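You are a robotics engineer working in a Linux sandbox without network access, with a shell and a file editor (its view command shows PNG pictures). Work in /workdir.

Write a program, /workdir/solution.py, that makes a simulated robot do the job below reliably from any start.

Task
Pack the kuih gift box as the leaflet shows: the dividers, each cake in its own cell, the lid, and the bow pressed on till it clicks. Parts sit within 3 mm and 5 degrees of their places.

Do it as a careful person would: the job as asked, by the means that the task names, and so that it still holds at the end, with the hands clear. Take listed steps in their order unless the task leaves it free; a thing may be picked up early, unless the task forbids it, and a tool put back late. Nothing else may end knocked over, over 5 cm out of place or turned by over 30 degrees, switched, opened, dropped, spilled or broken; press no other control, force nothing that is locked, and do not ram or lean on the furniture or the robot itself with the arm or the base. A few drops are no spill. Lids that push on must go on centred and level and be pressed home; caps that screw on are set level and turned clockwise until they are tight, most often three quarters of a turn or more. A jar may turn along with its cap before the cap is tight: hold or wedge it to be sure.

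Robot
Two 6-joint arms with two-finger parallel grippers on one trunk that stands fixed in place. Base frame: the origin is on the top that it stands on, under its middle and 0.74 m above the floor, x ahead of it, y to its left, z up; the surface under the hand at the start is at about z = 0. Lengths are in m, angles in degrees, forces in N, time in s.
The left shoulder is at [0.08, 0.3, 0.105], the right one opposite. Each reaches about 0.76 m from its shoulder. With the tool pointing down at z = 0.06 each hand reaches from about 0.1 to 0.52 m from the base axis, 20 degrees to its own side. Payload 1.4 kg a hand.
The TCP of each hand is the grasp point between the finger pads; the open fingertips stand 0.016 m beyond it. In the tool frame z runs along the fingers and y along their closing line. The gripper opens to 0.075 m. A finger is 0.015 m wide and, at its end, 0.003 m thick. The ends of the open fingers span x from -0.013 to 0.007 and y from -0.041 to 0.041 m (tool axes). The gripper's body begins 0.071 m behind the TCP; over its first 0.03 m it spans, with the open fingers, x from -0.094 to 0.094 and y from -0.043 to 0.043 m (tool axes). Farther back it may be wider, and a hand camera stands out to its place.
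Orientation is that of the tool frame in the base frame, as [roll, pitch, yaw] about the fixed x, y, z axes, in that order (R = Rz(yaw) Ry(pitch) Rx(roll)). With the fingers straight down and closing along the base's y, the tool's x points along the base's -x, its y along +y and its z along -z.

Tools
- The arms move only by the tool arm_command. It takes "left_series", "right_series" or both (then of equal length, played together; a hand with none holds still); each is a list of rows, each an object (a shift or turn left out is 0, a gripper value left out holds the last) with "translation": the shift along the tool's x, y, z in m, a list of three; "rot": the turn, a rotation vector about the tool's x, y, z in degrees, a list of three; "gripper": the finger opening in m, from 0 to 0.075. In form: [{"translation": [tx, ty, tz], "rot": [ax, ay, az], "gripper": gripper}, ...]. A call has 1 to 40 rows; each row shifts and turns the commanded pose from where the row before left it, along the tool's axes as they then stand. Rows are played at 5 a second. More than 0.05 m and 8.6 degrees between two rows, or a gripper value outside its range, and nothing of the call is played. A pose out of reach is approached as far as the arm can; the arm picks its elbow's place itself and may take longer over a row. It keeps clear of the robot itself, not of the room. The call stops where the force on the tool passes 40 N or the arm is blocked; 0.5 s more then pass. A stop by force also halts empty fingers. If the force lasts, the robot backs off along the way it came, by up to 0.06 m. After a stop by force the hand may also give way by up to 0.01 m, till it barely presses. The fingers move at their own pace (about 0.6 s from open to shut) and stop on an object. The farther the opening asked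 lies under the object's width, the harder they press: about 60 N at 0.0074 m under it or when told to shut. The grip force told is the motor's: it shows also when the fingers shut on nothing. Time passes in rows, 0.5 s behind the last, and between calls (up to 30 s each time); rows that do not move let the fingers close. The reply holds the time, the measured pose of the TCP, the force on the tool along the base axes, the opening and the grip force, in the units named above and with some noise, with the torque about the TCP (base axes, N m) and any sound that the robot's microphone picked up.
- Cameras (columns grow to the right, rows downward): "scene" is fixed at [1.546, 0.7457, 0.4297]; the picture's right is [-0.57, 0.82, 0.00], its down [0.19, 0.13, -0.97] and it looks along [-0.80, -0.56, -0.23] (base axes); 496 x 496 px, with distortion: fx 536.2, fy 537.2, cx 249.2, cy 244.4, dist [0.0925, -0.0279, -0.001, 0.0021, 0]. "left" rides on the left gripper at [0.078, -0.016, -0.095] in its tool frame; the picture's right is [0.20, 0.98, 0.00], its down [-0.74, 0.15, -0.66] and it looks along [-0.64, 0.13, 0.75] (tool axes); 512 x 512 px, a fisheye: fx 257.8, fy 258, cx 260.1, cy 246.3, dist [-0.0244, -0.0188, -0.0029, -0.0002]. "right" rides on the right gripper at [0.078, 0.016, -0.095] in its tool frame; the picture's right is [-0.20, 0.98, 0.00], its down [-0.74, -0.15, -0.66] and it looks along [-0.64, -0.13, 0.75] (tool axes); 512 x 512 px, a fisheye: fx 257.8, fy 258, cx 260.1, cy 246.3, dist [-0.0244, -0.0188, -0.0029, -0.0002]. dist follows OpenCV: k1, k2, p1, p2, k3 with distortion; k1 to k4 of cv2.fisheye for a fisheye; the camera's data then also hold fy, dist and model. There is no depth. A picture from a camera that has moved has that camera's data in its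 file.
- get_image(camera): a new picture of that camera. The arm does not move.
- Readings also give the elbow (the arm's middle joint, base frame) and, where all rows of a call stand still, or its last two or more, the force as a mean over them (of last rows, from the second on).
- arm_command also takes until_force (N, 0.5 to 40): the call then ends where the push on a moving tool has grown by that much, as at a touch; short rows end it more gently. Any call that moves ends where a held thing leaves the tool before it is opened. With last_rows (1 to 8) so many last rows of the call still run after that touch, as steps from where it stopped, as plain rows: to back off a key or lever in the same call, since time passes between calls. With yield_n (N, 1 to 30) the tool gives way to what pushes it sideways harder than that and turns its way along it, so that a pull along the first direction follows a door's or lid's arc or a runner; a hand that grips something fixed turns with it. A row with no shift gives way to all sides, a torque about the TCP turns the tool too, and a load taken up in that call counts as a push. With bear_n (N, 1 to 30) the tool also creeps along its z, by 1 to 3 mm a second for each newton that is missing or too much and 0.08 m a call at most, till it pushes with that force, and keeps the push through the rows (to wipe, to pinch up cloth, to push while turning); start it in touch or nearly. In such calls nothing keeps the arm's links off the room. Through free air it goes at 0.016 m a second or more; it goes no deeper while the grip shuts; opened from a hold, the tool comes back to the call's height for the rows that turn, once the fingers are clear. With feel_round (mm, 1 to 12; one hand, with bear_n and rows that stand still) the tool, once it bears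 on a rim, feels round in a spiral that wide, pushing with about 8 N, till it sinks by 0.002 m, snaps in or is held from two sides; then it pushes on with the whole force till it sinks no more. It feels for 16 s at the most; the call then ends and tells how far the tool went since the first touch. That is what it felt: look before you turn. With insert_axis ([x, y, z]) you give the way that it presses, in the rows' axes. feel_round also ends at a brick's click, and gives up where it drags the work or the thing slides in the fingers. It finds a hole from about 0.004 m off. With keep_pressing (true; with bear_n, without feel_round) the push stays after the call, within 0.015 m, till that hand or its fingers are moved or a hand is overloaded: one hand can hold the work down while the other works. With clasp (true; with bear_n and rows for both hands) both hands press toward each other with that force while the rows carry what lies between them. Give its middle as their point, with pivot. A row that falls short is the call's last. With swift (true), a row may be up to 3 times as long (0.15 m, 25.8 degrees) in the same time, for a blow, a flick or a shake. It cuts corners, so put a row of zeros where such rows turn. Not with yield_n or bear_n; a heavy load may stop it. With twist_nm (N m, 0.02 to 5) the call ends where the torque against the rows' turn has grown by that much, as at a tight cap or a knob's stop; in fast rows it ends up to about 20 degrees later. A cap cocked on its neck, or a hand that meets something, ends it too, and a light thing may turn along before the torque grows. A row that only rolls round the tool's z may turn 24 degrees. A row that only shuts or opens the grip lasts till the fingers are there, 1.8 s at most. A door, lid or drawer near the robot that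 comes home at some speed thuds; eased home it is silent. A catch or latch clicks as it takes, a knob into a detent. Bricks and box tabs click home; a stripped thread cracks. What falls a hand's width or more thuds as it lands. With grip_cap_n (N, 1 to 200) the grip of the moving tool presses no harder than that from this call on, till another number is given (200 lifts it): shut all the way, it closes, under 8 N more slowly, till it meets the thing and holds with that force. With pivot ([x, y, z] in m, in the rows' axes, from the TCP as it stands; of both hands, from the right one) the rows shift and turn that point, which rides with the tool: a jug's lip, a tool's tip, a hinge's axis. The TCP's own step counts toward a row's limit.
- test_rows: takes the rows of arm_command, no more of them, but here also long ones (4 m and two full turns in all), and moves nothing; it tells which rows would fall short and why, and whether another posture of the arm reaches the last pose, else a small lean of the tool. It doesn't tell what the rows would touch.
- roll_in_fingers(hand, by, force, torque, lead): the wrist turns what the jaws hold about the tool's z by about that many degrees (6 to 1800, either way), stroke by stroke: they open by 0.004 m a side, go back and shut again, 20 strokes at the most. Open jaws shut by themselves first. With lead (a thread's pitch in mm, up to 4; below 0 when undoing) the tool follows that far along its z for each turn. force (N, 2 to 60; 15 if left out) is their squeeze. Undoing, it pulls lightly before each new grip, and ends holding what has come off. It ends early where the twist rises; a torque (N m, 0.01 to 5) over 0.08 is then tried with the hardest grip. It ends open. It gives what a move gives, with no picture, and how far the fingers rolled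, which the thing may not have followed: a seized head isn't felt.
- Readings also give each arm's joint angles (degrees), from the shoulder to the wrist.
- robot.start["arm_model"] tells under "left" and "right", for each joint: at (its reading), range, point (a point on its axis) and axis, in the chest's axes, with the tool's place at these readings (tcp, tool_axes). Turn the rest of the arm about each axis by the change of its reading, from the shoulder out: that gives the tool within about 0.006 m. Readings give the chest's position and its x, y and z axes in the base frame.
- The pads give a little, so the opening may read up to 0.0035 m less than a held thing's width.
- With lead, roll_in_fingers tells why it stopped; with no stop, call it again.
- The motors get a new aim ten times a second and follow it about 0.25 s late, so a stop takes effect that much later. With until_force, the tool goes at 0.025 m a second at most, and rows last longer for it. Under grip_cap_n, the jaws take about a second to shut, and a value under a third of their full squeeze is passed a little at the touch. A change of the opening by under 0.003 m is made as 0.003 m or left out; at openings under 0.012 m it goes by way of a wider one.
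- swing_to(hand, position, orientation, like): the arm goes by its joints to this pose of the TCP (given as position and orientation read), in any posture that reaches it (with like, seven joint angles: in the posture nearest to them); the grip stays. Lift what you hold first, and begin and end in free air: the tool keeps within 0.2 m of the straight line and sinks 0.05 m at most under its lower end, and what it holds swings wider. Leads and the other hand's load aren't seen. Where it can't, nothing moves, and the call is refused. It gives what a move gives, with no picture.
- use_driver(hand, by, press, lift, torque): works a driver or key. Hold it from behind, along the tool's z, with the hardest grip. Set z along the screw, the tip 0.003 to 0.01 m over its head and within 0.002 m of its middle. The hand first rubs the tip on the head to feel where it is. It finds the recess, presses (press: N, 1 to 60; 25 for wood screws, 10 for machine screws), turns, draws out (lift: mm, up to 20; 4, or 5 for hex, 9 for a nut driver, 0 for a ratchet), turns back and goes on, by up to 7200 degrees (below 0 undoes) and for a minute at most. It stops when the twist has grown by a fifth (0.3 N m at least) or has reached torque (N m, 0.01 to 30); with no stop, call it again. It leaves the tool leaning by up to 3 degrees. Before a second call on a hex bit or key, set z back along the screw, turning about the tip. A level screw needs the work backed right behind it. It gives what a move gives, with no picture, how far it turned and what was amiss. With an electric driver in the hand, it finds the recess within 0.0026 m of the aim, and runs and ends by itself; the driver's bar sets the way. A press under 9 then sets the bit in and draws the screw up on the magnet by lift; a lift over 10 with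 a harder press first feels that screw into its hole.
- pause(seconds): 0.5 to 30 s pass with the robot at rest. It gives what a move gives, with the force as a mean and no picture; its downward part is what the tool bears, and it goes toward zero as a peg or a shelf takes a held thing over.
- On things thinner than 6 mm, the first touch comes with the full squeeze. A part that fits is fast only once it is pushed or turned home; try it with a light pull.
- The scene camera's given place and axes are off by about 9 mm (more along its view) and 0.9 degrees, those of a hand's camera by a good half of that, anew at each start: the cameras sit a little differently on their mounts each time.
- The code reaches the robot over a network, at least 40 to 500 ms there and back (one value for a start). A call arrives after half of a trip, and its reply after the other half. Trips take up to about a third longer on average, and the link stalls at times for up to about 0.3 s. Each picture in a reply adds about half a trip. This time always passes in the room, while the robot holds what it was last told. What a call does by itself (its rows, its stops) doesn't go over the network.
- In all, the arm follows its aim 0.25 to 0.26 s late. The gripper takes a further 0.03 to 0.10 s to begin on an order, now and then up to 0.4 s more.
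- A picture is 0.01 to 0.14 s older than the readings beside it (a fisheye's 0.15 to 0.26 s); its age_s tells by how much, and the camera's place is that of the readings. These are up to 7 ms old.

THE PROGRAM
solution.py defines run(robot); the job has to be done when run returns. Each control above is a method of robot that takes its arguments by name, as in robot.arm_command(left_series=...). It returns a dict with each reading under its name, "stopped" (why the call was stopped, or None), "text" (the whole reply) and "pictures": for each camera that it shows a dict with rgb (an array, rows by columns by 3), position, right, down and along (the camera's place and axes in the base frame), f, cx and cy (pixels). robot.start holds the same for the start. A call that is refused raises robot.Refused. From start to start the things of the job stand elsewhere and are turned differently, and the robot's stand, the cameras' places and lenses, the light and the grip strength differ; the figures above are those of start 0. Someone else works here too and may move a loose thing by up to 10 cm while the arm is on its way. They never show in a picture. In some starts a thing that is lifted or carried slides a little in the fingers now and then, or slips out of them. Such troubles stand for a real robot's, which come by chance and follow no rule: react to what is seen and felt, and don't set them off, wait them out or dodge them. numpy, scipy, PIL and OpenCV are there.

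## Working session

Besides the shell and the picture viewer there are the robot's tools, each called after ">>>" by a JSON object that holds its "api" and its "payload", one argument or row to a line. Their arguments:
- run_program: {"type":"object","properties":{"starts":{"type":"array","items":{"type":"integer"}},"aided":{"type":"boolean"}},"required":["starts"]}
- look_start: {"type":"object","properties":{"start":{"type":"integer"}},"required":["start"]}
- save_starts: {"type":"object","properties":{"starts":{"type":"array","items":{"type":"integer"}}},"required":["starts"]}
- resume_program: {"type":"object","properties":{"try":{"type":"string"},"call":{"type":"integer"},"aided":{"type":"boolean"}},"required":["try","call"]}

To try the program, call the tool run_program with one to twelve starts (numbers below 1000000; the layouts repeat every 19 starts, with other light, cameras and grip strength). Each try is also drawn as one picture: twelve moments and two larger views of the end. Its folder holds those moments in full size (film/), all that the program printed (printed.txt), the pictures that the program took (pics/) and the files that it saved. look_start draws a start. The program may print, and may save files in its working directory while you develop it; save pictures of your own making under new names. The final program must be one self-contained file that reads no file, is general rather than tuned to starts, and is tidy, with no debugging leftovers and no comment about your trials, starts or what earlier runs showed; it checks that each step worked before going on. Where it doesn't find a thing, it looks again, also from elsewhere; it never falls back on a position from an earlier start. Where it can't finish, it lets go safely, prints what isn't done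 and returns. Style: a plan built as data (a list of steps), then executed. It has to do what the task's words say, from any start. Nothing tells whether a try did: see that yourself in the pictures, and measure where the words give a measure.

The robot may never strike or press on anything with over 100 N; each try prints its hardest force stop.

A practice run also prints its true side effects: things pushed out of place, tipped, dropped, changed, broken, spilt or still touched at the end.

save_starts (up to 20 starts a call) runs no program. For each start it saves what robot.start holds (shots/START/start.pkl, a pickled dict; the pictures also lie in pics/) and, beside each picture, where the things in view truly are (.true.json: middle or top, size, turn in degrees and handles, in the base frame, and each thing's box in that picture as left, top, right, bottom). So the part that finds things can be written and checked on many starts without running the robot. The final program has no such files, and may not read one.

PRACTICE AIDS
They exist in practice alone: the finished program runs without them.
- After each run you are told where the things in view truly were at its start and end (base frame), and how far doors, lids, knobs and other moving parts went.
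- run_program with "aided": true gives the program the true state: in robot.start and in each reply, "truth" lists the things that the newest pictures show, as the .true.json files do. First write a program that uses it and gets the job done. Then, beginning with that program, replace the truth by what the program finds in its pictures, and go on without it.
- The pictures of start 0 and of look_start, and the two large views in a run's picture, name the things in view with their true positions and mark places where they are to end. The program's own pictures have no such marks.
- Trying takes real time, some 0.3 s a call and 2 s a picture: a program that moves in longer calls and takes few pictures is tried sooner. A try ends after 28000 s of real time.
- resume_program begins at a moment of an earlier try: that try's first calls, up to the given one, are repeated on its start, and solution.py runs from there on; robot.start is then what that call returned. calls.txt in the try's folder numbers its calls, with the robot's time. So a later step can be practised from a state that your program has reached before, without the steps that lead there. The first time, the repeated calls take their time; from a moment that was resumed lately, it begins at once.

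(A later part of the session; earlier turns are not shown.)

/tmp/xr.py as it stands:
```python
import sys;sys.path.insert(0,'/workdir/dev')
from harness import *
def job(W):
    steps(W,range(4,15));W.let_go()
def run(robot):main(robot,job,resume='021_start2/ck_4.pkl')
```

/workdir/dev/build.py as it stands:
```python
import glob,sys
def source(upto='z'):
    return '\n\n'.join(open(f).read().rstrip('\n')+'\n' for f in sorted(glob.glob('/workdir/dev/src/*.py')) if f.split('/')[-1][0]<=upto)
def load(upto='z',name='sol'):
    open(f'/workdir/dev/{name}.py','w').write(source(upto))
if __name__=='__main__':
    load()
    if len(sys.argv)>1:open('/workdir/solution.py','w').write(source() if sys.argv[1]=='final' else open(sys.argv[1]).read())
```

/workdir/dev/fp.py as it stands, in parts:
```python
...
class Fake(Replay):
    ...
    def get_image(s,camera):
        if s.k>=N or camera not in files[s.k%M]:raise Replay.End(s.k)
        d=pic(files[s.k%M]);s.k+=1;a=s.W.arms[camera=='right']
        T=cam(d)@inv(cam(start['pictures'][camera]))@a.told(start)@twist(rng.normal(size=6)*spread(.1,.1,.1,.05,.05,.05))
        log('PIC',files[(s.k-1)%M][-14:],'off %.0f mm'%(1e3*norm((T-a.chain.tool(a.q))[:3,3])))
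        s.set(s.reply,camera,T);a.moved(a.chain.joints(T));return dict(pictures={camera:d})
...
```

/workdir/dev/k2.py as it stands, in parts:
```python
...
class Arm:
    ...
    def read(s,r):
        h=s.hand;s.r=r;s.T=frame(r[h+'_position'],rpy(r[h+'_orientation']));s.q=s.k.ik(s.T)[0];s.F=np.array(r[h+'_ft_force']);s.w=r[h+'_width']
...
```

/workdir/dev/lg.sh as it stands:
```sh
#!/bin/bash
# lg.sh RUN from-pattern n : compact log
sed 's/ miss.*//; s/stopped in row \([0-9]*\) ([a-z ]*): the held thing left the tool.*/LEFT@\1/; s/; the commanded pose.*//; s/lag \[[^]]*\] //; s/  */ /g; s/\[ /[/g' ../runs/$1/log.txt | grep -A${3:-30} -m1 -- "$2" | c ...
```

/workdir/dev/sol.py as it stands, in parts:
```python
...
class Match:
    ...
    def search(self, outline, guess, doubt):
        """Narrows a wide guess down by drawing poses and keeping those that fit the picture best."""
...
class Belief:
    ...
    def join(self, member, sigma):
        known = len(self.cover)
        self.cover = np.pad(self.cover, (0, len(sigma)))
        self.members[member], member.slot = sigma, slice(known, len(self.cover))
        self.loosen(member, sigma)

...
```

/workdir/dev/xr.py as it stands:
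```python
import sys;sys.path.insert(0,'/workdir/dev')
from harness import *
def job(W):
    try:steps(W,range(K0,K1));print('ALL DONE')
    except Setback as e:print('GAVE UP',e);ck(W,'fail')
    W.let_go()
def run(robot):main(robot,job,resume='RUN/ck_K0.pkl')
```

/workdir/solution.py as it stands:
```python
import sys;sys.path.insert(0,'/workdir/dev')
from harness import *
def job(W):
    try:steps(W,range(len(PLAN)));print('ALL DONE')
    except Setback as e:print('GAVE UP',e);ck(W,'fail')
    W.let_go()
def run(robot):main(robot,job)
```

```bash
cd /workdir/dev; W=150 ./lg.sh 076_start107 "look 138" 75 | grep -v "^ " ; grep -n "def press" -A32 src/f_arm.py; python3 mont.py ../runs/076_start107/L{129,131,136,137,138,139}.jpg -c 3 -s 0.55
```

```text
look 138 left lid:95,96/1330/5042/128 box:31,45/790/8429/23 MISSED box inhand [8.8 -1.2 35.2 81.1 -141.2 -16.2]
SETBACK the box is not seen
look 139 left box:14,25/1030/10345/9 MISSED box inhand [8.3 -0.6 35.8 82. -142.2 -14.8]
look 140 left box:19,27/1155/10363/24 MISSED box inhand [6.4 -0.4 36.2 84.1 -144.9 -12.2]
look 141 left box:21,29/1145/9081/27 MISSED box inhand [6.3 -0.3 36.4 84.2 -145.1 -11.9]
look 142 left MISSED box inhand [6.3 -0.3 36.4 84.2 -145.1 -11.9]
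look 143 left inhand [6.3 -0.3 36.4 84.2 -145.1 -11.9]
WAY lid left 0.2 tilt 14 at [-1.1 -2.7 36.8]
look 144 left lid:37,39/1690/5958/68 box:24,41/650/7583/30 MISSED box,lid inhand [6.3 -0.3 36.4 84.2 -145.1 -11.9]
SETBACK the lid is not seen
look 145 left lid:41,55/791/2101/80 MISSED lid,rc,yd,wd,pc,yc,bc,gc,yd,wd,pc,yc,bc 
look 146 left lid:41,54/1156/3252/60 MISSED rc,pc,yd,pc,yc,bc 
WAY lid left 1.1 tilt 10 at [-0.8 -2.9 36.5]
look 147 left lid:49,59/1297/2522/43 MISSED rc,yd,pc,yc,bc 
look 148 left lid:46,59/1395/2785/44 MISSED rc,yd,pc,yc,bc 
SETBACK the hand met something
WAY lid left 1.0 tilt 25 at [-1.1 -4.2 37.1]
look 149 left lid:51,67/1298/2512/48 MISSED rc,yd,pc,yc,bc 
SETBACK the lid is not seen
look 150 left lid:37,49/1352/3492/50 MISSED rc,bc 
look 151 left lid:36,49/1298/3456/39 MISSED lid,rc,bc 
look 152 left lid:37,47/1307/3251/62 MISSED lid,bc 
look 153 left MISSED lid,bc 
look 154 left MISSED lid,bc 
look 155 left MISSED lid,yd,bc 
look 156 left MISSED lid,yd,bc 
look 157 left MISSED lid,bc 
look 158 right MISSED lid,bc 
look 159 right MISSED lid,bc 
look 160 right MISSED bc 
WAY lid left 2.9 tilt 32 at [-4.9 0. 37.1]
WAY lid left 2.9 tilt 32 at [-4.9 0. 37.1]
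look 161 left lid:23,28/1182/3351/14 MISSED bc 
SETBACK the lid is not where it was
SETBACK too many setbacks
CK fail 529
SCORE 15 parts, worst rb 479.2 mm, cl 14 deg | 0.2 0.2 0.2 1.1 1.7 1.7 1.2 0.4 0.5 0.5 2.0 1.3 1.0 107.3 479.2
121:    def press(self, force):
122-        """Leans straight down, harder and harder, till the tool bears this force or something clicks."""
123-        clicks = self.clicks
124-        for _ in range(16):
125-            depth = np.clip((force + 2 - self.force[2]) / STIFFNESS, 3 * MM, 8 * MM)
126-            stopped = self.send((shift(z=-depth) @ self.aim)[None].repeat(3, 0))
127-            if stopped or self.clicks > clicks or self.force[2] > force:
128-                break
129-        self.send(between(self.aim, shift(z=-2 * MM) @ self.told(self.reply), [.25, .5, .75, 1]))
130-        return self.clicks > clicks
131-
132-    def grip(self, opening, force=200):
133-        """Moves the fingers till they rest, pressing with no more than this force."""
134-        self.send(self.aim[None].repeat(2 if force > 8 else 5, 0), grip=opening, grip_cap_n=force)
135-        for _ in range(4):
136-            before = self.opening
137-            if abs(before - opening) < 1.6 * MM or self.squeeze > min(force, 40) * .7:
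138-                break
139-            self.send(self.aim[None].repeat(2, 0))
140-            if abs(self.opening - before) < .4 * MM:
141-                break
```

View /workdir/dev/v.png

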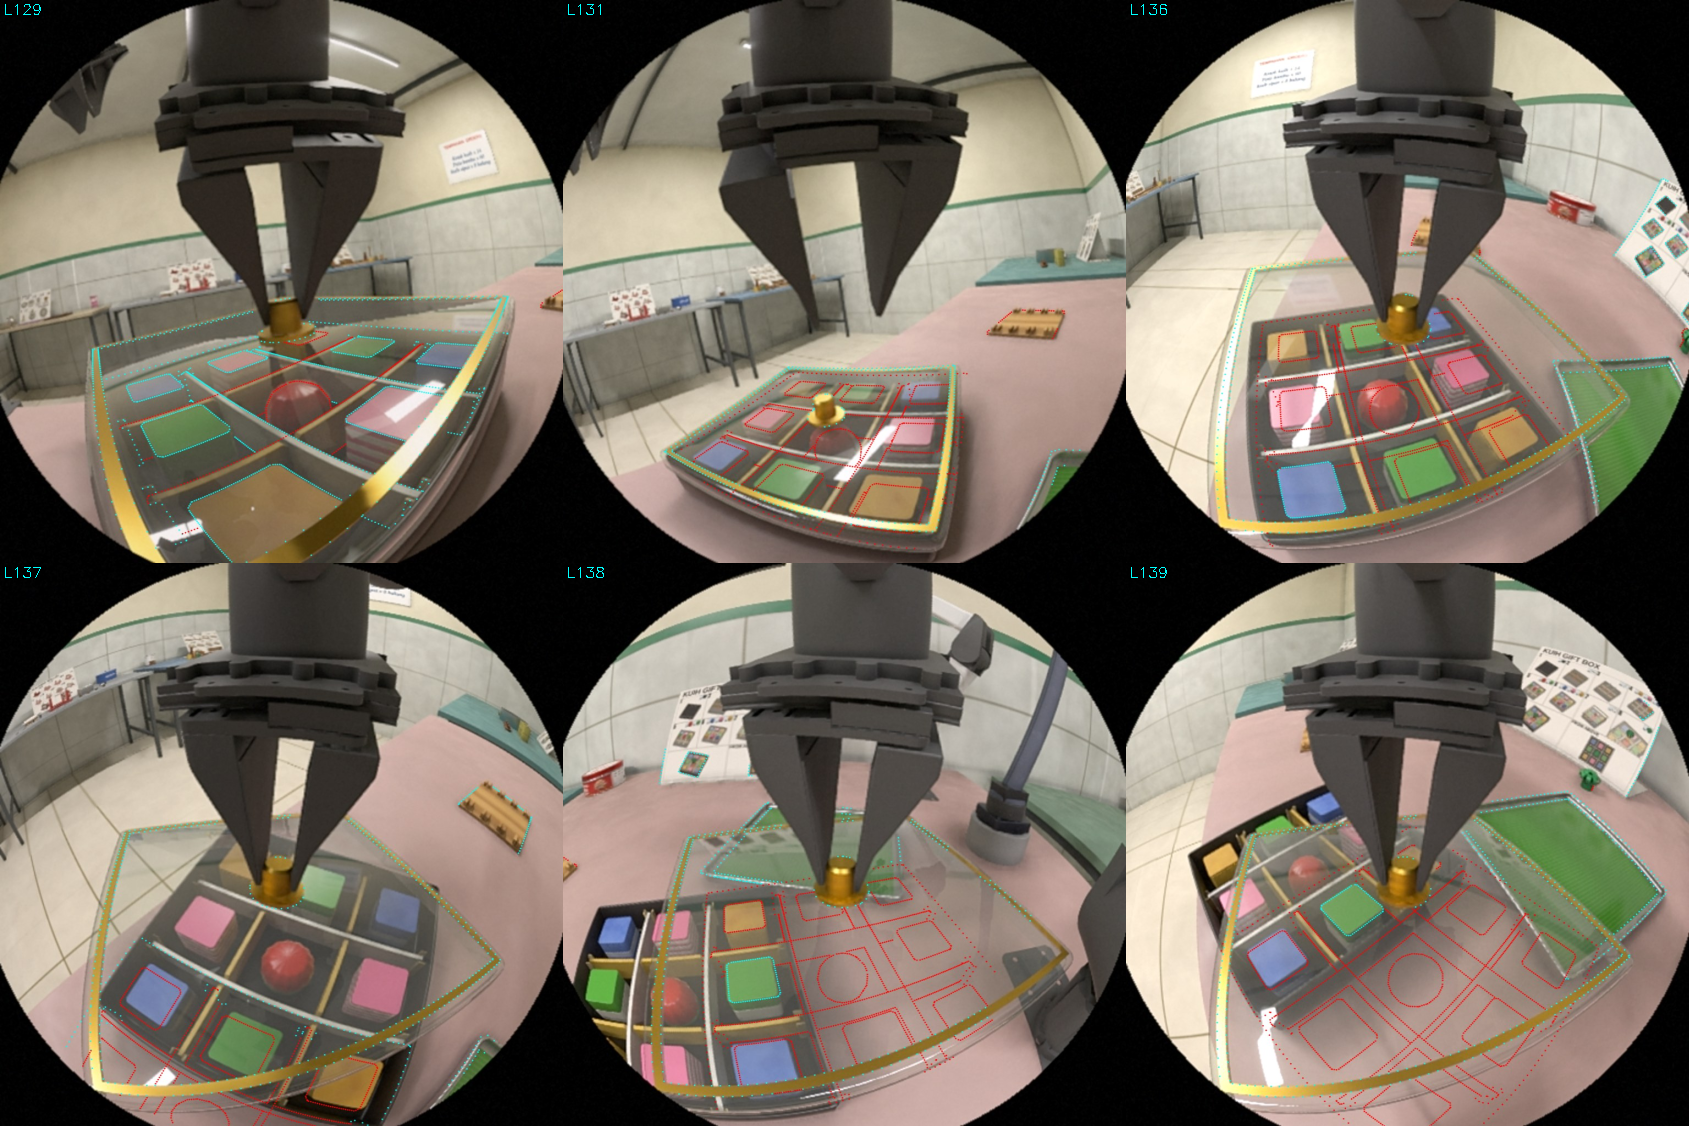

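```bash
cd /workdir/dev; W=170 ./lg.sh 076_start108 "STEP put in the white" 48; grep -n "SETBACK" ../runs/076_start108/log.txt | head -3; grep "^STAND\|^WAY\|^SITS" ../runs/076_start108/log.txt | head -12
```

```text
STEP put in the white divider of picture 3
WAY white divider left 1.1 tilt 35 at [59.1 -0. 28. ]
 135 t208 l 9 p [612.7 100.7 85.8] F [-6.6 2.4 -2.1] w17.0 g0.0 
look 41 left wd:64,84/246/1170/126 
 137 t210 l 7 p [626.4 97. 51. ] F [-8.9 3.9 0. ] w17.0 g0.1 
look 42 left wd:74,82/190/1445/109 
 139 t212 l 4 p [628.3 96.9 33.2] F [4.3 -1.3 1. ] w17.0 g0.0 
 140 t213 l 3 p [627.6 96.2 32.5] F [-5.9 2.6 -0.9] w17.0 g0.1 
 141 t215 l 3 p [628. 95.9 34.4] F [2.4 -0.5 -0.1] w17.0 g0.0 
 142 t216 l 2 p [628.3 95.8 33.6] F [5.8 -1.7 0.7] w2.0 g59.3 
 143 t218 l 9 p [613.2 101.3 82.9] F [3.5 -1. 0.8] w2.0 g59.3 
look 43 left wd:90,86/86/950/110 inhand [-32.1 -0. 56.6 -171.4 -0. 54.8]
 145 t222 l 13 p [434.6 56.5 124.3] F [4. -1.5 1. ] w2.0 g59.1 
 146 t223 l 4 p [434. 55.3 83.9] F [-1.3 0.8 0.4] w2.0 g59.4 
look 44 left wd:79,79/88/951/167 box:84,91/850/24225/125 inhand [-32. -0. 56.8 -171.4 -0.1 55. ]
 148 t226 l 5 p [431.8 61.5 73.7] F [-1.2 1.2 0.1] w2.0 g58.9 
look 45 left wd:100,100/92/911/176 box:87,92/775/23476/128 inhand [-32.1 -0.1 56.7 -171.1 -0.1 55.8]
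 150 t227 l 3 p [432.2 59.9 68.5] F [2.8 -1.3 1.1] w2.0 g58.8 
 151 t229 l 3 p [432.3 62.5 68.4] F [-0.7 0.2 -2. ] w2.0 g59.4 
 152 t230 l 3 p [433.4 61.1 73.2] F [2.5 -0.9 -0.7] w2.0 g59.0 
 153 t231 l 3 p [433.3 61.1 72.4] F [0.2 0.1 0.8] w2.0 g58.7 
look 46 left wd:97,100/90/910/175 box:82,96/825/24041/129 inhand [-32. -0.2 56.8 -171. -0.2 56.1]
 155 t233 l 3 p [432.3 61.6 68.3] F [1.2 -0.9 0.2] w2.0 g59.3 
 156 t234 l 3 p [432.6 62.6 69.2] F [3.1 -1. 0.3] w2.0 g59.1 
 157 t235 l 3 p [433.3 61.5 69.7] F [0.3 -0.2 0.2] w2.0 g59.0 
 158 t237 l 5 p [434.1 54.5 71.1] F [-3. 4.4 -1. ] w2.0 g59.1 
 159 t240 l 12 p [433.4 52.4 48.6] F [-5. 3.9 1.3] w2.0 g58.6 
 160 t242 l 7 p [433.8 53. 41. ] F [-4.4 3.5 2. ] w2.0 g59.4 
SETBACK the white divider is caught on its way down
 161 t243 l 4 p [433.8 53. 41. ] F [-1. 1.9 3.3] w2.0 g59.0 
 162 t246 l 9 p [434.8 53.6 89.9] F [-0.5 0. -0.8] w2.0 g59.0 
WAY white divider left 0.2 tilt 36 at [59.5 -0. 26.8]
 163 t247 l 3 p [435.9 56. 85.2] F [-0.6 -0.1 0.9] w2.0 g59.2 
look 47 left wd:92,97/90/891/175 box:87,93/830/24179/126 inhand [-31.9 -0.2 56.9 -170.8 -0.2 56.4]
 165 t249 l 2 p [432.6 62.4 73.8] F [1.8 0.6 0.1] w2.0 g59.0 
look 48 left wd:97,100/92/914/176 box:85,92/815/23794/129 inhand [-31.7 -0.3 57. -170.8 -0.2 56.7]
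 167 t251 l 3 p [433.3 60. 72.1] F [-0. 0.4 1.2] w2.0 g58.9 
 168 t252 l 3 p [433.7 59.9 71.8] F [1.3 -0.9 0.2] w2.0 g58.8 
 169 t253 l 3 p [433. 61.5 71.1] F [3.1 -1.9 -0.1] w2.0 g58.9 
look 49 left wd:100,100/92/917/175 box:88,93/865/24821/128 inhand [-31.6 -0.3 57.1 -170.7 -0.2 56.8]
 171 t256 l 6 p [433.2 53.9 69.2] F [-5.1 5. -1.5] w2.0 g58.8 
 172 t259 l 12 p [433.8 52.4 44.9] F [0.7 -0.9 0.3] w2.0 g58.9 
 173 t261 l 7 p [433.6 52.2 39.2] F [4.9 1.8 5.9] w2.0 g59.0 
SETBACK the white divider is caught on its way down
 174 t262 l 4 p [433.4 52. 39. ] F [0.8 1.7 3.2] w2.0 g59.2 
 175 t264 l 9 p [433.2 53.2 87.9] F [3.3 -1.4 -1.5] w2.0 g58.2 
WAY white divider left 0.2 tilt 37 at [59.5 -0.1 26.8]
 176 t266 l 3 p [433.2 56.6 80.7] F [-0.7 0.1 1.1] w2.0 g59.0 
look 50 left wd:92,91/90/888/174 box:85,95/850/24981/128 inhand [-31.5 -0.3 57.2 -170.6 -0.3 57. ]
188:SETBACK the white divider is caught on its way down
203:SETBACK the white divider is caught on its way down
216:SETBACK the white divider is caught on its way down
STAND 4 left [495.5  72.6] -177 -> [459.5 -11.4] -177 rel 0 5s
STAND 4 None 0s
WAY yellow divider left 1.0 tilt 41 at [51.4 -0.  27.7]
SITS yellow divider True [ 0.   0.1 -0.3] 0.4 -0.1
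WAY yellow divider left 1.1 tilt 41 at [51.4 -0.  27.7]
SITS yellow divider True [-0.   0.2 -0. ] 0.2 0.1
WAY white divider left 1.1 tilt 35 at [59.1 -0.  28. ]
WAY white divider left 0.2 tilt 36 at [59.5 -0.  26.8]
WAY white divider left 0.2 tilt 37 at [59.5 -0.1 26.8]
WAY white divider left 0.2 tilt 37 at [59.6 -0.1 26.8]
WAY white divider left 0.2 tilt 37 at [59.6 -0.1 26.9]
WAY white divider left 0.2 tilt 37 at [59.6 -0.1 26.9]
```

```bash
cd /workdir/dev; cat src/b_things.py | sed -n 1,400p | grep -v "^$" | sed -n 60,220p; python3 mont.py ../runs/076_start108/L{043,046,047,061}.jpg -c 2 -s 0.8
```

```text
    table, balls = np.array(FINGER, float)[::-1], []
    for z in (13, 8, 2, -5, -13, -23, -36, -52):
        back, outer = (np.interp(z, table[:, 0], table[:, column]) for column in (1, 3))
        for x, r in ((FRONT - outer / 2, outer / 2), ((FRONT + back) / 2, outer / 3), (back + 2, 2)):
            balls += [(x, side * (opening / 2 + r), z, r) for side in (1, -1)]
    balls += [(x, y, -88, 24) for x in (-68, -44, -20) for y in (-35, 0, 35)]
    balls += [(-44, 0, -125, 36), (-44, 0, -166, 42), (-80, 0, -166, 32)]
    balls += [(78, camera_y, -95, 16), (88, camera_y, -107, 16)]
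    balls += [(52, camera_y, -112, 11), (26, camera_y / 2, -122, 11), (4, 0, -128, 14)]
    return np.array(balls) * MM
SHAPES = {
    'box': box_shape(),
    'yellow divider': divider_shape('lemon'),
    'white divider': divider_shape('white'),
    'rack': rack_shape(),
    'leaflet': leaflet_shape(),
    'tray': Shape([('leaf', brick((-102, 102), (-102, 102), (0, 3.3)))] + fourfold(
        [('steel', [(x, side * (x - 2), z) for side in (1, -1)
                    for x, z in ((102, 0), (102, 4), (109, 11), (112, 10))])])),
    'pink cake': cake_shape(('pink', (0, 28))),
    'yellow cake': cake_shape(('yellow', (0, 28))),
    'blue cake': cake_shape(('blue', (0, 10)), ('rice', (10, 16)), ('blue', (16, 28))),
    'green cake': cake_shape(('rice', (0, 16)), ('green', (16, 28))),
    'red cake': Shape([('red', lathe([(15.9, 0), (17.5, 8), (16.7, 15), (13.4, 21), (5, 26)]))]),
    'lid': Shape(fourfold([('gold', [(x, side * x, z) for x in (87.6, 91.6) for side in (1, -1) for z in (16, 16.3)])])
                 + [('gold', lathe([(14.2, 16), (14.2, 17.6)])),
                    ('gold', lathe([(7.8, 17.6), (7.8, 31.3), (6.8, 32.3)]))]),
    'bow': Shape([('ribbon', lathe([(12.3, 0), (12.3, 17.2)])),
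                  ('ribbon', lathe([(18, 17.2), (22.7, 22), (22.6, 27), (17, 32), (8, 36.8)]))]),
}
# The turn after which a thing looks the same again, where that is not a quarter turn.
PERIODS = {'yellow divider': 180, 'white divider': 180, 'rack': 180, 'leaflet': 360, 'red cake': 15, 'bow': 15}
# In its cell a cake's sides are in the shade, and its top is what shows.
TOPS = {tint + ' cake': Shape([(tint, slab(16, 2.1, (27.5, 28))), ('shade', slab(16, 2.1, (0, 27.5)), False)])
        for tint in ('pink', 'yellow', 'blue', 'green')}
# What an arm has to keep clear of, where that is more than the eye makes out.
BULKS = {
    'lid': Shape([('gold', brick((-97, 97), (-97, 97), (0, 16))), ('gold', lathe([(8, 16), (8, 32)], 8))]),
    'leaflet': Shape([('paper', [on_leaflet(u, v, 2) for u in (-4, 432) for v in (0, 307)]
                       + brick([-195], (-216, 216), [0])),
                      ('far', brick((-400, -245), (-1500, 1500), (0, 1500)))]),
    'red cake': Shape([('red', lathe([(17.5, 0), (17.5, 26)], 8))]),
    'bow': Shape([('ribbon', lathe([(12.3, 0), (22.7, 20), (22.7, 30), (8, 37)], 8))]),
}
BULKS = SHAPES | BULKS
TRUNK = Shape([('hand', np.add(lathe([(50, 0), (50, 120)], 8), (30, 20, 0))),
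               ('hand', np.add(lathe([(50, 120), (60, 900)], 8), (30, 20, 0)))]
              + [('hand', brick((0, 120), (y - 60, y + 60), (0, 90))) for y in (-300, 300)])
def square(half, z, count=4):
    """Points spread along the sides of a square."""
    side = [(half, y, z) for y in np.linspace(-half, half, 2 * count + 1)[1::2]]
    return np.concatenate([apply(about(2, k * np.pi / 2), side) for k in range(4)])
def ring(radius, z, count=12):
    return lathe([(radius, z)], count)
def cake_look(tint):
    return 0, [(tint, True, ring(7, 22, 6)), (tint, False, ring(36, 14))]
def divider_look(tint):
    along = np.linspace(-70, 70, 8)
    return 180, [(tint, True, [(0, 0, 14)]), (tint, True, brick(along, [0], [14])),
                 (tint, False, brick(along, (-25, 25), [14])), (tint, False, brick((-115, 115), [0], [14]))]
# How each kind is first spotted: the turn after which it repeats (0: no turn is tried), and rows of
# (tint, whether these points have it, points in mm). The first row holds for any turn.
LOOKS = {
    'box': (0, [('dark', True, ring(75, 25)), ('dark', False, ring(145, 19, 24))]),
    'tray': (90, [('green', True, ring(40, 4) + ring(90, 4)), ('green', True, square(90, 4, 6)),
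                  ('green', False, square(125, 8, 6))]),
    'full rack': (360, [('yellow', True, ring(30, 10)),
                        ('yellow', True, brick((-50, -25, 0, 25, 50), (-48, -16), [20])),
                        ('pale', True, brick((-70, -35, 0, 35, 70), (16, 48), [22])),
                        ('table', True, brick((-115, 115), (-48, 0, 48), [10]) + brick((-50, 0, 50), (-90, 90), [8]))]),
    'rack': (360, [('yellow', True, ring(30, 6)), ('yellow', True, brick((-65, -25, 25, 65), (-50, 50), [6])),
                   ('table', True, brick((-105, 105), (-48, 0, 48), [0]) + brick((-50, 0, 50), (-88, 88), [0]))]),
    'lid': (90, [('yellow', True, ring(3, 24, 4)), ('gilt', True, square(91, 16, 8)), ('gilt', False, square(55, 16))]),
    'leaflet': (360, [('paper', True, [(-5, 0, 25)]), ('table', True, [(25, y, 0) for y in range(-200, 201, 50)]),
                      ('paper', False, [on_leaflet(*np.mean(picture, 0)) for picture in PICTURES]),
                      ('paper', True, [on_leaflet(*np.mean(picture, 0) + (du, 0)) for picture in PICTURES
                                       for du in (-50, 50)])]),
    'bow': (0, [('ribbon', True, ring(10, 25, 6)), ('ribbon', False, ring(42, 20))]),
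    'green cake': (0, [('green', True, ring(7, 28, 6)), ('pale', True, brick([17], (-8, 0, 8), (5, 9, 13))),
                       ('bright', True, ring(7, 28, 6))]),
    **{tint + ' cake': cake_look(tint) for tint in ('pink', 'yellow', 'blue', 'red')},
    'yellow divider': divider_look('yellow'),
    'white divider': divider_look('pale'),
}
# The tint of each stuff, and the share of its pixels that usually shows it.
TINT_OF = dict(card=('dark', .7), lemon=('yellow', .9), white=('pale', .55), gold=('gilt', .55), leaf=('green', .7),
               pink=('pink', .55), yellow=('yellow', .95), blue=('blue', .9), green=('green', .9), rice=('pale', .7),
               red=('red', .85), ribbon=('ribbon', .8), paper=('pale', .95), wood=('yellow', .9))
```

View /workdir/dev/v.png

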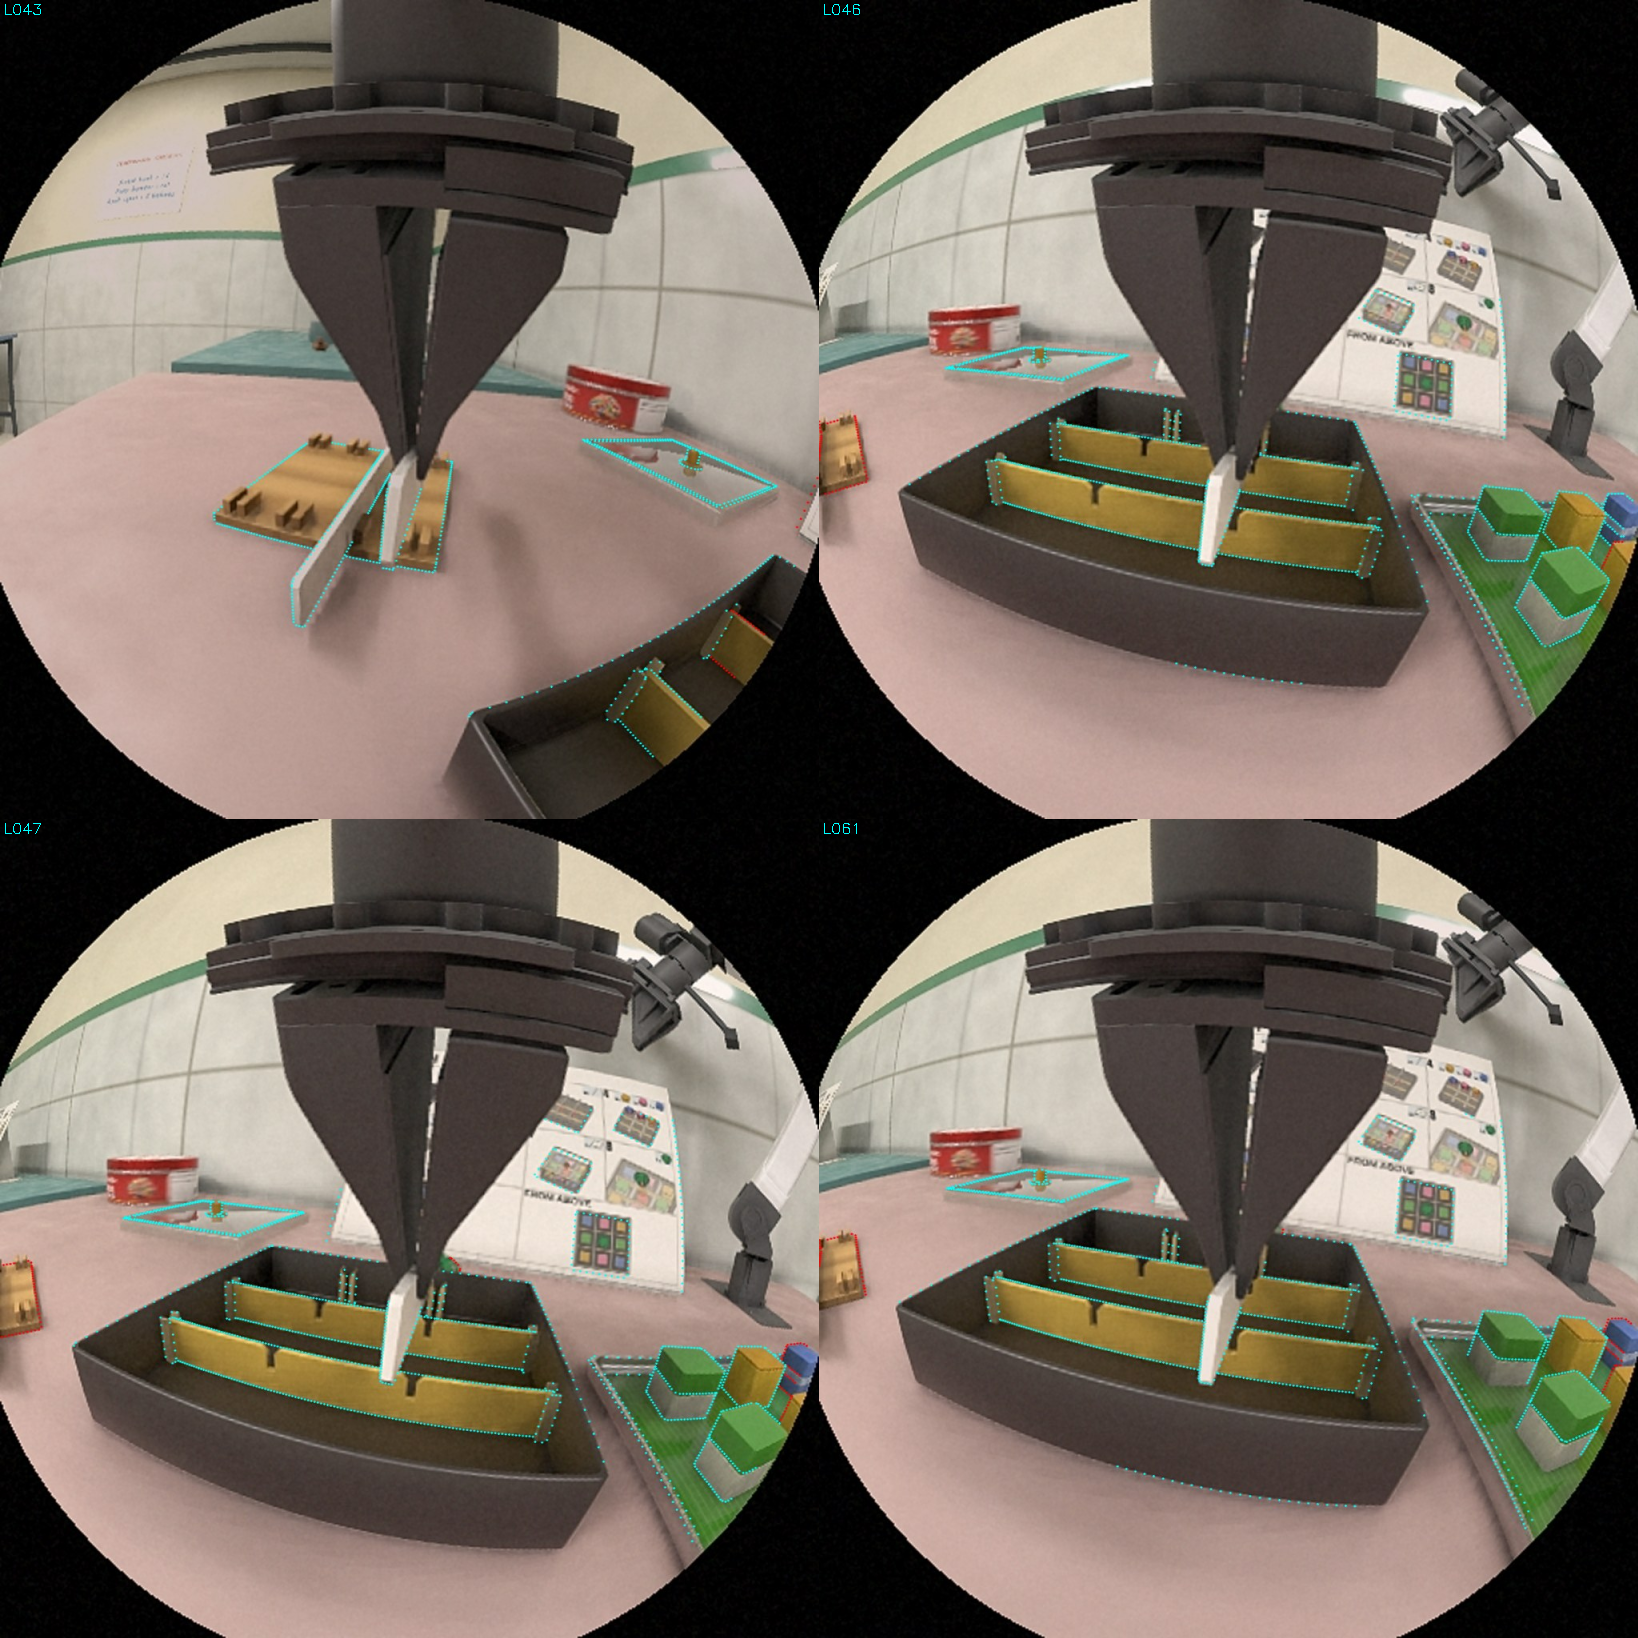

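```bash
cd /workdir/dev; grep -B2 -A1 "SETBACK the white" ../runs/076_start108/log.txt | sed 's/  */ /g' | grep -v "^SETB\|^--" | cut -c1-150; echo; cat > /tmp/d.py <<'EOF'
import glob,re
for f in sorted(glob.glob('/workdir/runs/07[2-6]*/log.txt')):
    L=open(f).read().split('\n');step='';out=[]
    for i,l in enumerate(L):
        if l.startswith('STEP'):step=l
        if 'divider of' in step and i>2 and re.search(r'w(9|10|11|12|13)\.\d g0',l) and 'miss' in L[i-1] and re.search(r'w[12]\.\d',L[i-1]):
            p=L[i-1];g=lambda k:re.search(k+r' \[(.*?)\]',p).group(1).split()
            out.append('%s z%s m%s F%s'%(step[16],g('p')[2],g('miss')[2],g('F')[2]))
    if out:print(f[14:-8],' | '.join(out))
EOF
python3 /tmp/d.py; sed -n 1,50p src/b_things.py | grep -v "^$" | head -48
```

```text
 159 t240 l 12 p [433.4 52.4 48.6] lag [ 0. -1.3 -4.8] F [-5. 3.9 1.3] w2.0 g58.6 miss [-0.3 1.4 1.9] 0.5
 160 t242 l 7 p [433.8 53. 41. ] lag [ -0. 0.4 -13.2] F [-4.4 3.5 2. ] w2.0 g59.4 miss [-0.1 0.2 10.3] 1.4
 161 t243 l 4 p [433.8 53. 41. ] lag [ 0.2 0.7 -13.2] F [-1. 1.9 3.3] w2.0 g59.0 
 172 t259 l 12 p [433.8 52.4 44.9] lag [ 0. -1.5 -1. ] F [ 0.7 -0.9 0.3] w2.0 g58.9 miss [-0.1 1.7 -1.9] 0.4
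 173 t261 l 7 p [433.6 52.2 39.2] lag [ 0.6 1. -11.4] F [4.9 1.8 5.9] w2.0 g59.0 miss [-0.6 -0.4 8.5] 1.5
 174 t262 l 4 p [433.4 52. 39. ] lag [ 0.8 1.2 -11.2] F [0.8 1.7 3.2] w2.0 g59.2 
 183 t275 l 12 p [433.6 52.5 47.4] lag [-0.1 -2. -3.5] F [-0.7 0.4 0.8] w2.0 g59.1 miss [-0.2 2.1 0.6] 0.4
 184 t277 l 7 p [433.7 52.2 39.8] lag [ 0.5 0.9 -11.9] F [-0.7 0.8 3.3] w2.0 g59.2 miss [-0.4 -0.3 9.1] 1.0
 185 t278 l 4 p [433.7 52.2 39.7] lag [ 0.5 0.9 -11.8] F [-0.3 1. 3. ] w2.0 g58.4 
 196 t292 l 5 p [433.9 54.3 69.5] lag [ 2. -4.3 -0.8] F [-2.1 2.7 -0.4] w2.0 g58.6 miss [-1.3 3.3 -1.1] 0.4
 197 t295 l 12 p [431.5 54.5 62.8] lag [ 1.9 -4.2 -18.8] F [0.1 1.9 8.1] w2.0 g59.1 miss [-2.2 4.3 15.9] 1.2
 198 t296 l 4 p [431.6 54.6 62.8] lag [ 1.8 -4.3 -18.8] F [-0.6 1.9 9.1] w2.0 g59.0 
 208 t311 l 11 p [432.8 51.7 50. ] lag [ 0.7 -1.6 -5.9] F [-0.1 -0.5 2. ] w2.0 g59.2 miss [-1. 1.7 3. ] 0.5
 209 t313 l 7 p [433.1 51.1 39. ] lag [ 1.2 1.7 -11. ] F [-0.2 0.8 3.7] w2.0 g58.8 miss [-1.1 -1.1 8.1] 0.9
 210 t314 l 4 p [433. 51.2 39. ] lag [ 1.3 1.7 -11. ] F [0.2 1.4 3.4] w2.0 g59.1 
 226 t336 l 11 p [433.4 51.8 48.4] lag [ 0.1 -1.8 -4.2] F [-0.5 0.4 0.6] w2.0 g58.7 miss [-0.4 2. 1.3] 0.5
 227 t338 l 7 p [433.4 51. 38.3] lag [ 0.8 1.6 -10.1] F [0.1 1.2 2.9] w2.0 g59.3 miss [-0.7 -1.1 7.3] 1.1
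 228 t339 l 4 p [433.5 51.2 38.2] lag [ 0.7 1.4 -10. ] F [0.2 0.6 3.5] w2.0 g59.1 
 239 t354 l 12 p [433.7 51.2 47.3] lag [-0.4 -1.3 -3. ] F [0. 0.3 1.4] w2.0 g59.3 miss [0.1 1.5 0.1] 0.3
 240 t356 l 7 p [433.6 51.5 38.5] lag [ 0.6 1. -10.3] F [0. 0.3 2.8] w2.0 g58.8 miss [-0.6 -0.4 7.4] 1.0

074_start105 y z31.4 m2. F3.4 | y z33.2 m2.4 F3.7 | w z32.4 m2.9 F3.8 | w z32.2 m2.4 F3.5
076_start106 y z33.3 m3.2 F2. | y z32.6 m2. F1.5 | w z33.7 m2.5 F3.1 | w z32. m3.2 F1.8
076_start107 y z33.7 m1.6 F0.8 | y z33.4 m2.1 F5.6 | w z32.3 m2.3 F3.5 | w z34.7 m2.5 F2.8
076_start108 y z34.7 m2.8 F0.4 | y z32. m1.3 F2.3 | w z44.2 m10.9 F2.7
076_start109 y z32.3 m2.4 F3.2 | y z30.4 m2. F5.7 | w z33.2 m2.2 F2.2 | w z33. m2. F2.
076_start48 y z30.6 m1.3 F4.3 | y z33. m1.9 F3.1 | w z32.7 m1.8 F6.3 | w z32.9 m1.9 F1.7
076_start56 y z33.3 m2.1 F4.9 | y z33.6 m2.8 F3.6 | w z35.5 m3.3 F3.8 | w z35.3 m3.6 F5.7
# Colours as they look where the table has the first of them.
COLOUR = dict(table=(185, 150, 140), far=(170, 168, 152), hand=(55, 52, 50), card=(50, 47, 44), floor=(58, 55, 52),
              rib=(140, 122, 75), wood=(100, 70, 36), lemon=(165, 122, 38), white=(175, 168, 152),
              gold=(175, 130, 45), steel=(130, 122, 115), leaf=(58, 98, 35), pink=(205, 100, 135),
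              yellow=(160, 115, 30), blue=(78, 98, 158), green=(74, 135, 48), red=(160, 40, 28),
              rice=(125, 122, 102), shade=(60, 55, 45), ribbon=(32, 100, 55), paper=(205, 203, 190), print=(95, 92, 82))
STUFF = list(COLOUR)
PITCH = 61 * MM            # from cell to cell of the box
FLOOR = 6 * MM             # top of the box's floor
RIM = 38 * MM
LENGTH = 179 * MM          # of a divider
HEIGHT = 22 * MM
LID_SEAT = 26 * MM         # the lid's lower edge when it is on
LID_TOP = 16 * MM
STUD_FOOT = 17.6 * MM      # where the bow rests, over the lid's lower edge
def box_shape():
    wall = [(x, side * y, z) for side in (1, -1) for z in (3, 37.5) for x, y in ((90, 90), (92.6, 91), (91.8, 91.8))]
    ribs = [('rib', [(x, slot + side * y, z) for x in (85.2, 90)
                     for y, z in ((2.1, 6), (5, 6), (2.1, 24.8), (4.4, 29.8), (5, 29.8))])
            for slot in (-30.5, 30.5) for side in (1, -1)]
    return Shape([('floor', brick((-90, 90), (-90, 90), (0, 6)), False)] + fourfold([('card', wall)] + ribs))
def divider_shape(stuff):
    return Shape([(stuff, [(side * x, y, z) for side in (1, -1) for y in (-1.5, 1.5)
                           for x, z in ((87, 0), (89.5, 2.3), (89.5, 20.5), (88, 22))])])
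SLOTS = [(tint + ' divider', shift(0, y * MM, 6 * MM))
         for tint, y in (('yellow', -48), ('yellow', -16), ('white', 16), ('white', 48))]
def rack_shape(load=()):
    """The rack's plate and its pairs of blocks, with a load of dividers: (kind, pose)."""
    blocks = [('wood', brick((x - 10, x + 10), (y - 6.8, y + 6.8), (6, 13)), False)
              for x in (-62, 62) for y in (-48, -16, 16, 48)]
    dividers = [(SHAPES[kind].solids[0][0], apply(pose, SHAPES[kind].corners[0]) / MM) for kind, pose in load]
    return Shape([('wood', brick((-75.5, 75.5), (-59.5, 59.5), (0, 6)))] + blocks + dividers)
def cake_shape(*layers):
    return Shape([(stuff, slab(16, 2.1, zs)) for stuff, zs in layers])
def on_leaflet(u, v, out=0):
    """The point u mm from the leaflet's left edge and v mm up from its foot; x points out of its face."""
    return out - .485 * v, u - 214, .875 * v
```

```bash
cd /workdir/dev; cat > xp.py <<'EOF'
def run(robot):
    for c in ('left','scene','right'):
        r=robot.get_image(camera=c)
        for t in r.get('truth',[]):
            if c=='left' and ('div' in t['name'] or 'gift box'==t['name']):print(t)
EOF
cp xp.py ../solution.py; cat res.sh
```

```text
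#!/bin/bash
# res.sh RUN k0 [k1]: builds a solution that resumes at step k0
cd /workdir/dev; sed "s/RUN/$1/; s/K0/$2/g; s/K1/${3:-30}/" xr.py > /tmp/xr.py; python3 build.py /tmp/xr.py; grep "CK $2 " ../runs/$1/log.txt
```

>>> {"api": "resume_program", "payload": {
  "try": "076_start108",
  "call": 161,
  "aided": true
}}

```text
start 108: the program ran to its end; ended at 244 s after 3 calls; force stops 0; side effects: kuih divider3 is still touched; picture: runs/077_start108/film.png
truly, at the start (base frame, m): gift box middle [0.491, 0.072, 0.019], turned -87.0 degrees; yellow divider middle [0.772, 0.148, 0.017], turned 158.0 degrees; yellow divider middle [0.76, 0.118, 0.017], turned 158.0 degrees; white divider middle [0.748, 0.088, 0.017], turned 158.0 degrees; white divider middle [0.736, 0.059, 0.017], turned 158.0 degrees; yellow tapioca cake middle [0.216, 0.031, 0.018], turned -175.0 degrees; pink layer cake middle [0.27, 0.108, 0.018], turned -168.0 degrees; blue rice cake middle [0.151, 0.02, 0.018], turned -172.0 degrees; green rice cake middle [0.281, 0.043, 0.018], turned -165.0 degrees; red bean cake middle [0.14, 0.085, 0.017], turned -169.0 degrees; green rice cake middle [0.292, -0.022, 0.018], turned -173.0 degrees; blue rice cake middle [0.162, -0.045, 0.018], turned -166.0 degrees; pink layer cake middle [0.205, 0.096, 0.018], turned -170.0 degrees; yellow tapioca cake middle [0.227, -0.034, 0.018], turned -174.0 degrees; clear lid middle [0.763, -0.252, 0.016], turned -174.0 degrees; ribbon bow middle [0.46, -0.148, 0.018], turned -77.0 degrees
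truly, at the end (base frame, m): gift box middle [0.467, -0.003, 0.019], turned -84.0 degrees; yellow divider middle [0.464, 0.027, 0.017], turned -174.0 degrees; yellow divider middle [0.47, -0.033, 0.017], turned -174.0 degrees; white divider middle [0.697, 0.102, 0.017], turned 159.0 degrees; white divider middle [0.437, -0.006, 0.022], turned 96.0 degrees; yellow tapioca cake middle [0.216, 0.031, 0.018], turned -175.0 degrees; pink layer cake middle [0.27, 0.108, 0.018], turned -168.0 degrees; blue rice cake middle [0.151, 0.02, 0.018], turned -172.0 degrees; green rice cake middle [0.281, 0.043, 0.018], turned -165.0 degrees; green rice cake middle [0.292, -0.022, 0.018], turned -173.0 degrees; blue rice cake middle [0.162, -0.045, 0.018], turned -166.0 degrees; pink layer cake middle [0.205, 0.096, 0.018], turned -170.0 degrees; yellow tapioca cake middle [0.227, -0.034, 0.018], turned -174.0 degrees; clear lid middle [0.763, -0.252, 0.016], turned -174.0 degrees; ribbon bow middle [0.46, -0.148, 0.018], turned -77.0 degrees; kuih tray middle [0.216, 0.031, 0.006], turned -170.0 degrees
{'name': 'gift box', 'centre': [0.467, -0.003, 0.019], 'size': [0.186, 0.186, 0.038], 'yaw': -84.0, 'tilt': 0, 'foot_top_z': [0.0, 0.038]}
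{'name': 'yellow divider', 'centre': [0.464, 0.027, 0.017], 'size': [0.179, 0.003, 0.022], 'yaw': -174.0, 'tilt': 0, 'foot_top_z': [0.006, 0.028]}
{'name': 'yellow divider', 'centre': [0.47, -0.033, 0.017], 'size': [0.179, 0.003, 0.022], 'yaw': -174.0, 'tilt': 0, 'foot_top_z': [0.006, 0.028]}
{'name': 'white divider', 'centre': [0.697, 0.102, 0.017], 'size': [0.179, 0.003, 0.022], 'yaw': 159.0, 'tilt': 0, 'foot_top_z': [0.006, 0.028]}
{'name': 'white divider', 'centre': [0.437, -0.006, 0.022], 'size': [0.179, 0.003, 0.022], 'yaw': 96.0, 'tilt': 3, 'foot_top_z': [0.006, 0.038]}
```

```bash
cd /workdir/dev; ls ../runs/077_start108/pics ../runs/077_start108/film; python3 - <<'EOF'
import cv2,glob
f=sorted(glob.glob('/workdir/runs/077_start108/pics/*_left.png'))[-1];a=cv2.imread(f)[::-1,::-1]
g=sorted(glob.glob('/workdir/runs/077_start108/pics/*_right.png'))[-1];b=cv2.imread(g)[::-1,::-1]
import numpy as np
up=lambda i,s:cv2.resize((255*(i/255.)**.7).astype(np.uint8),None,fx=s,fy=s,interpolation=cv2.INTER_CUBIC)
cv2.imwrite('v.png',np.hstack([up(a[230:510,150:370],3.6),up(b[232:512,0:200],3.6)]))
EOF
```

```text
../runs/077_start108/film:
00_0s.png
01_21s.png
02_45s.png
03_64s.png
04_81s.png
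05_98s.png
06_110s.png
07_130s.png
08_155s.png
09_185s.png
10_222s.png
11_244s.png

../runs/077_start108/pics:
193_left.json
193_left.png
194_scene.json
194_scene.png
195_right.json
195_right.png
```

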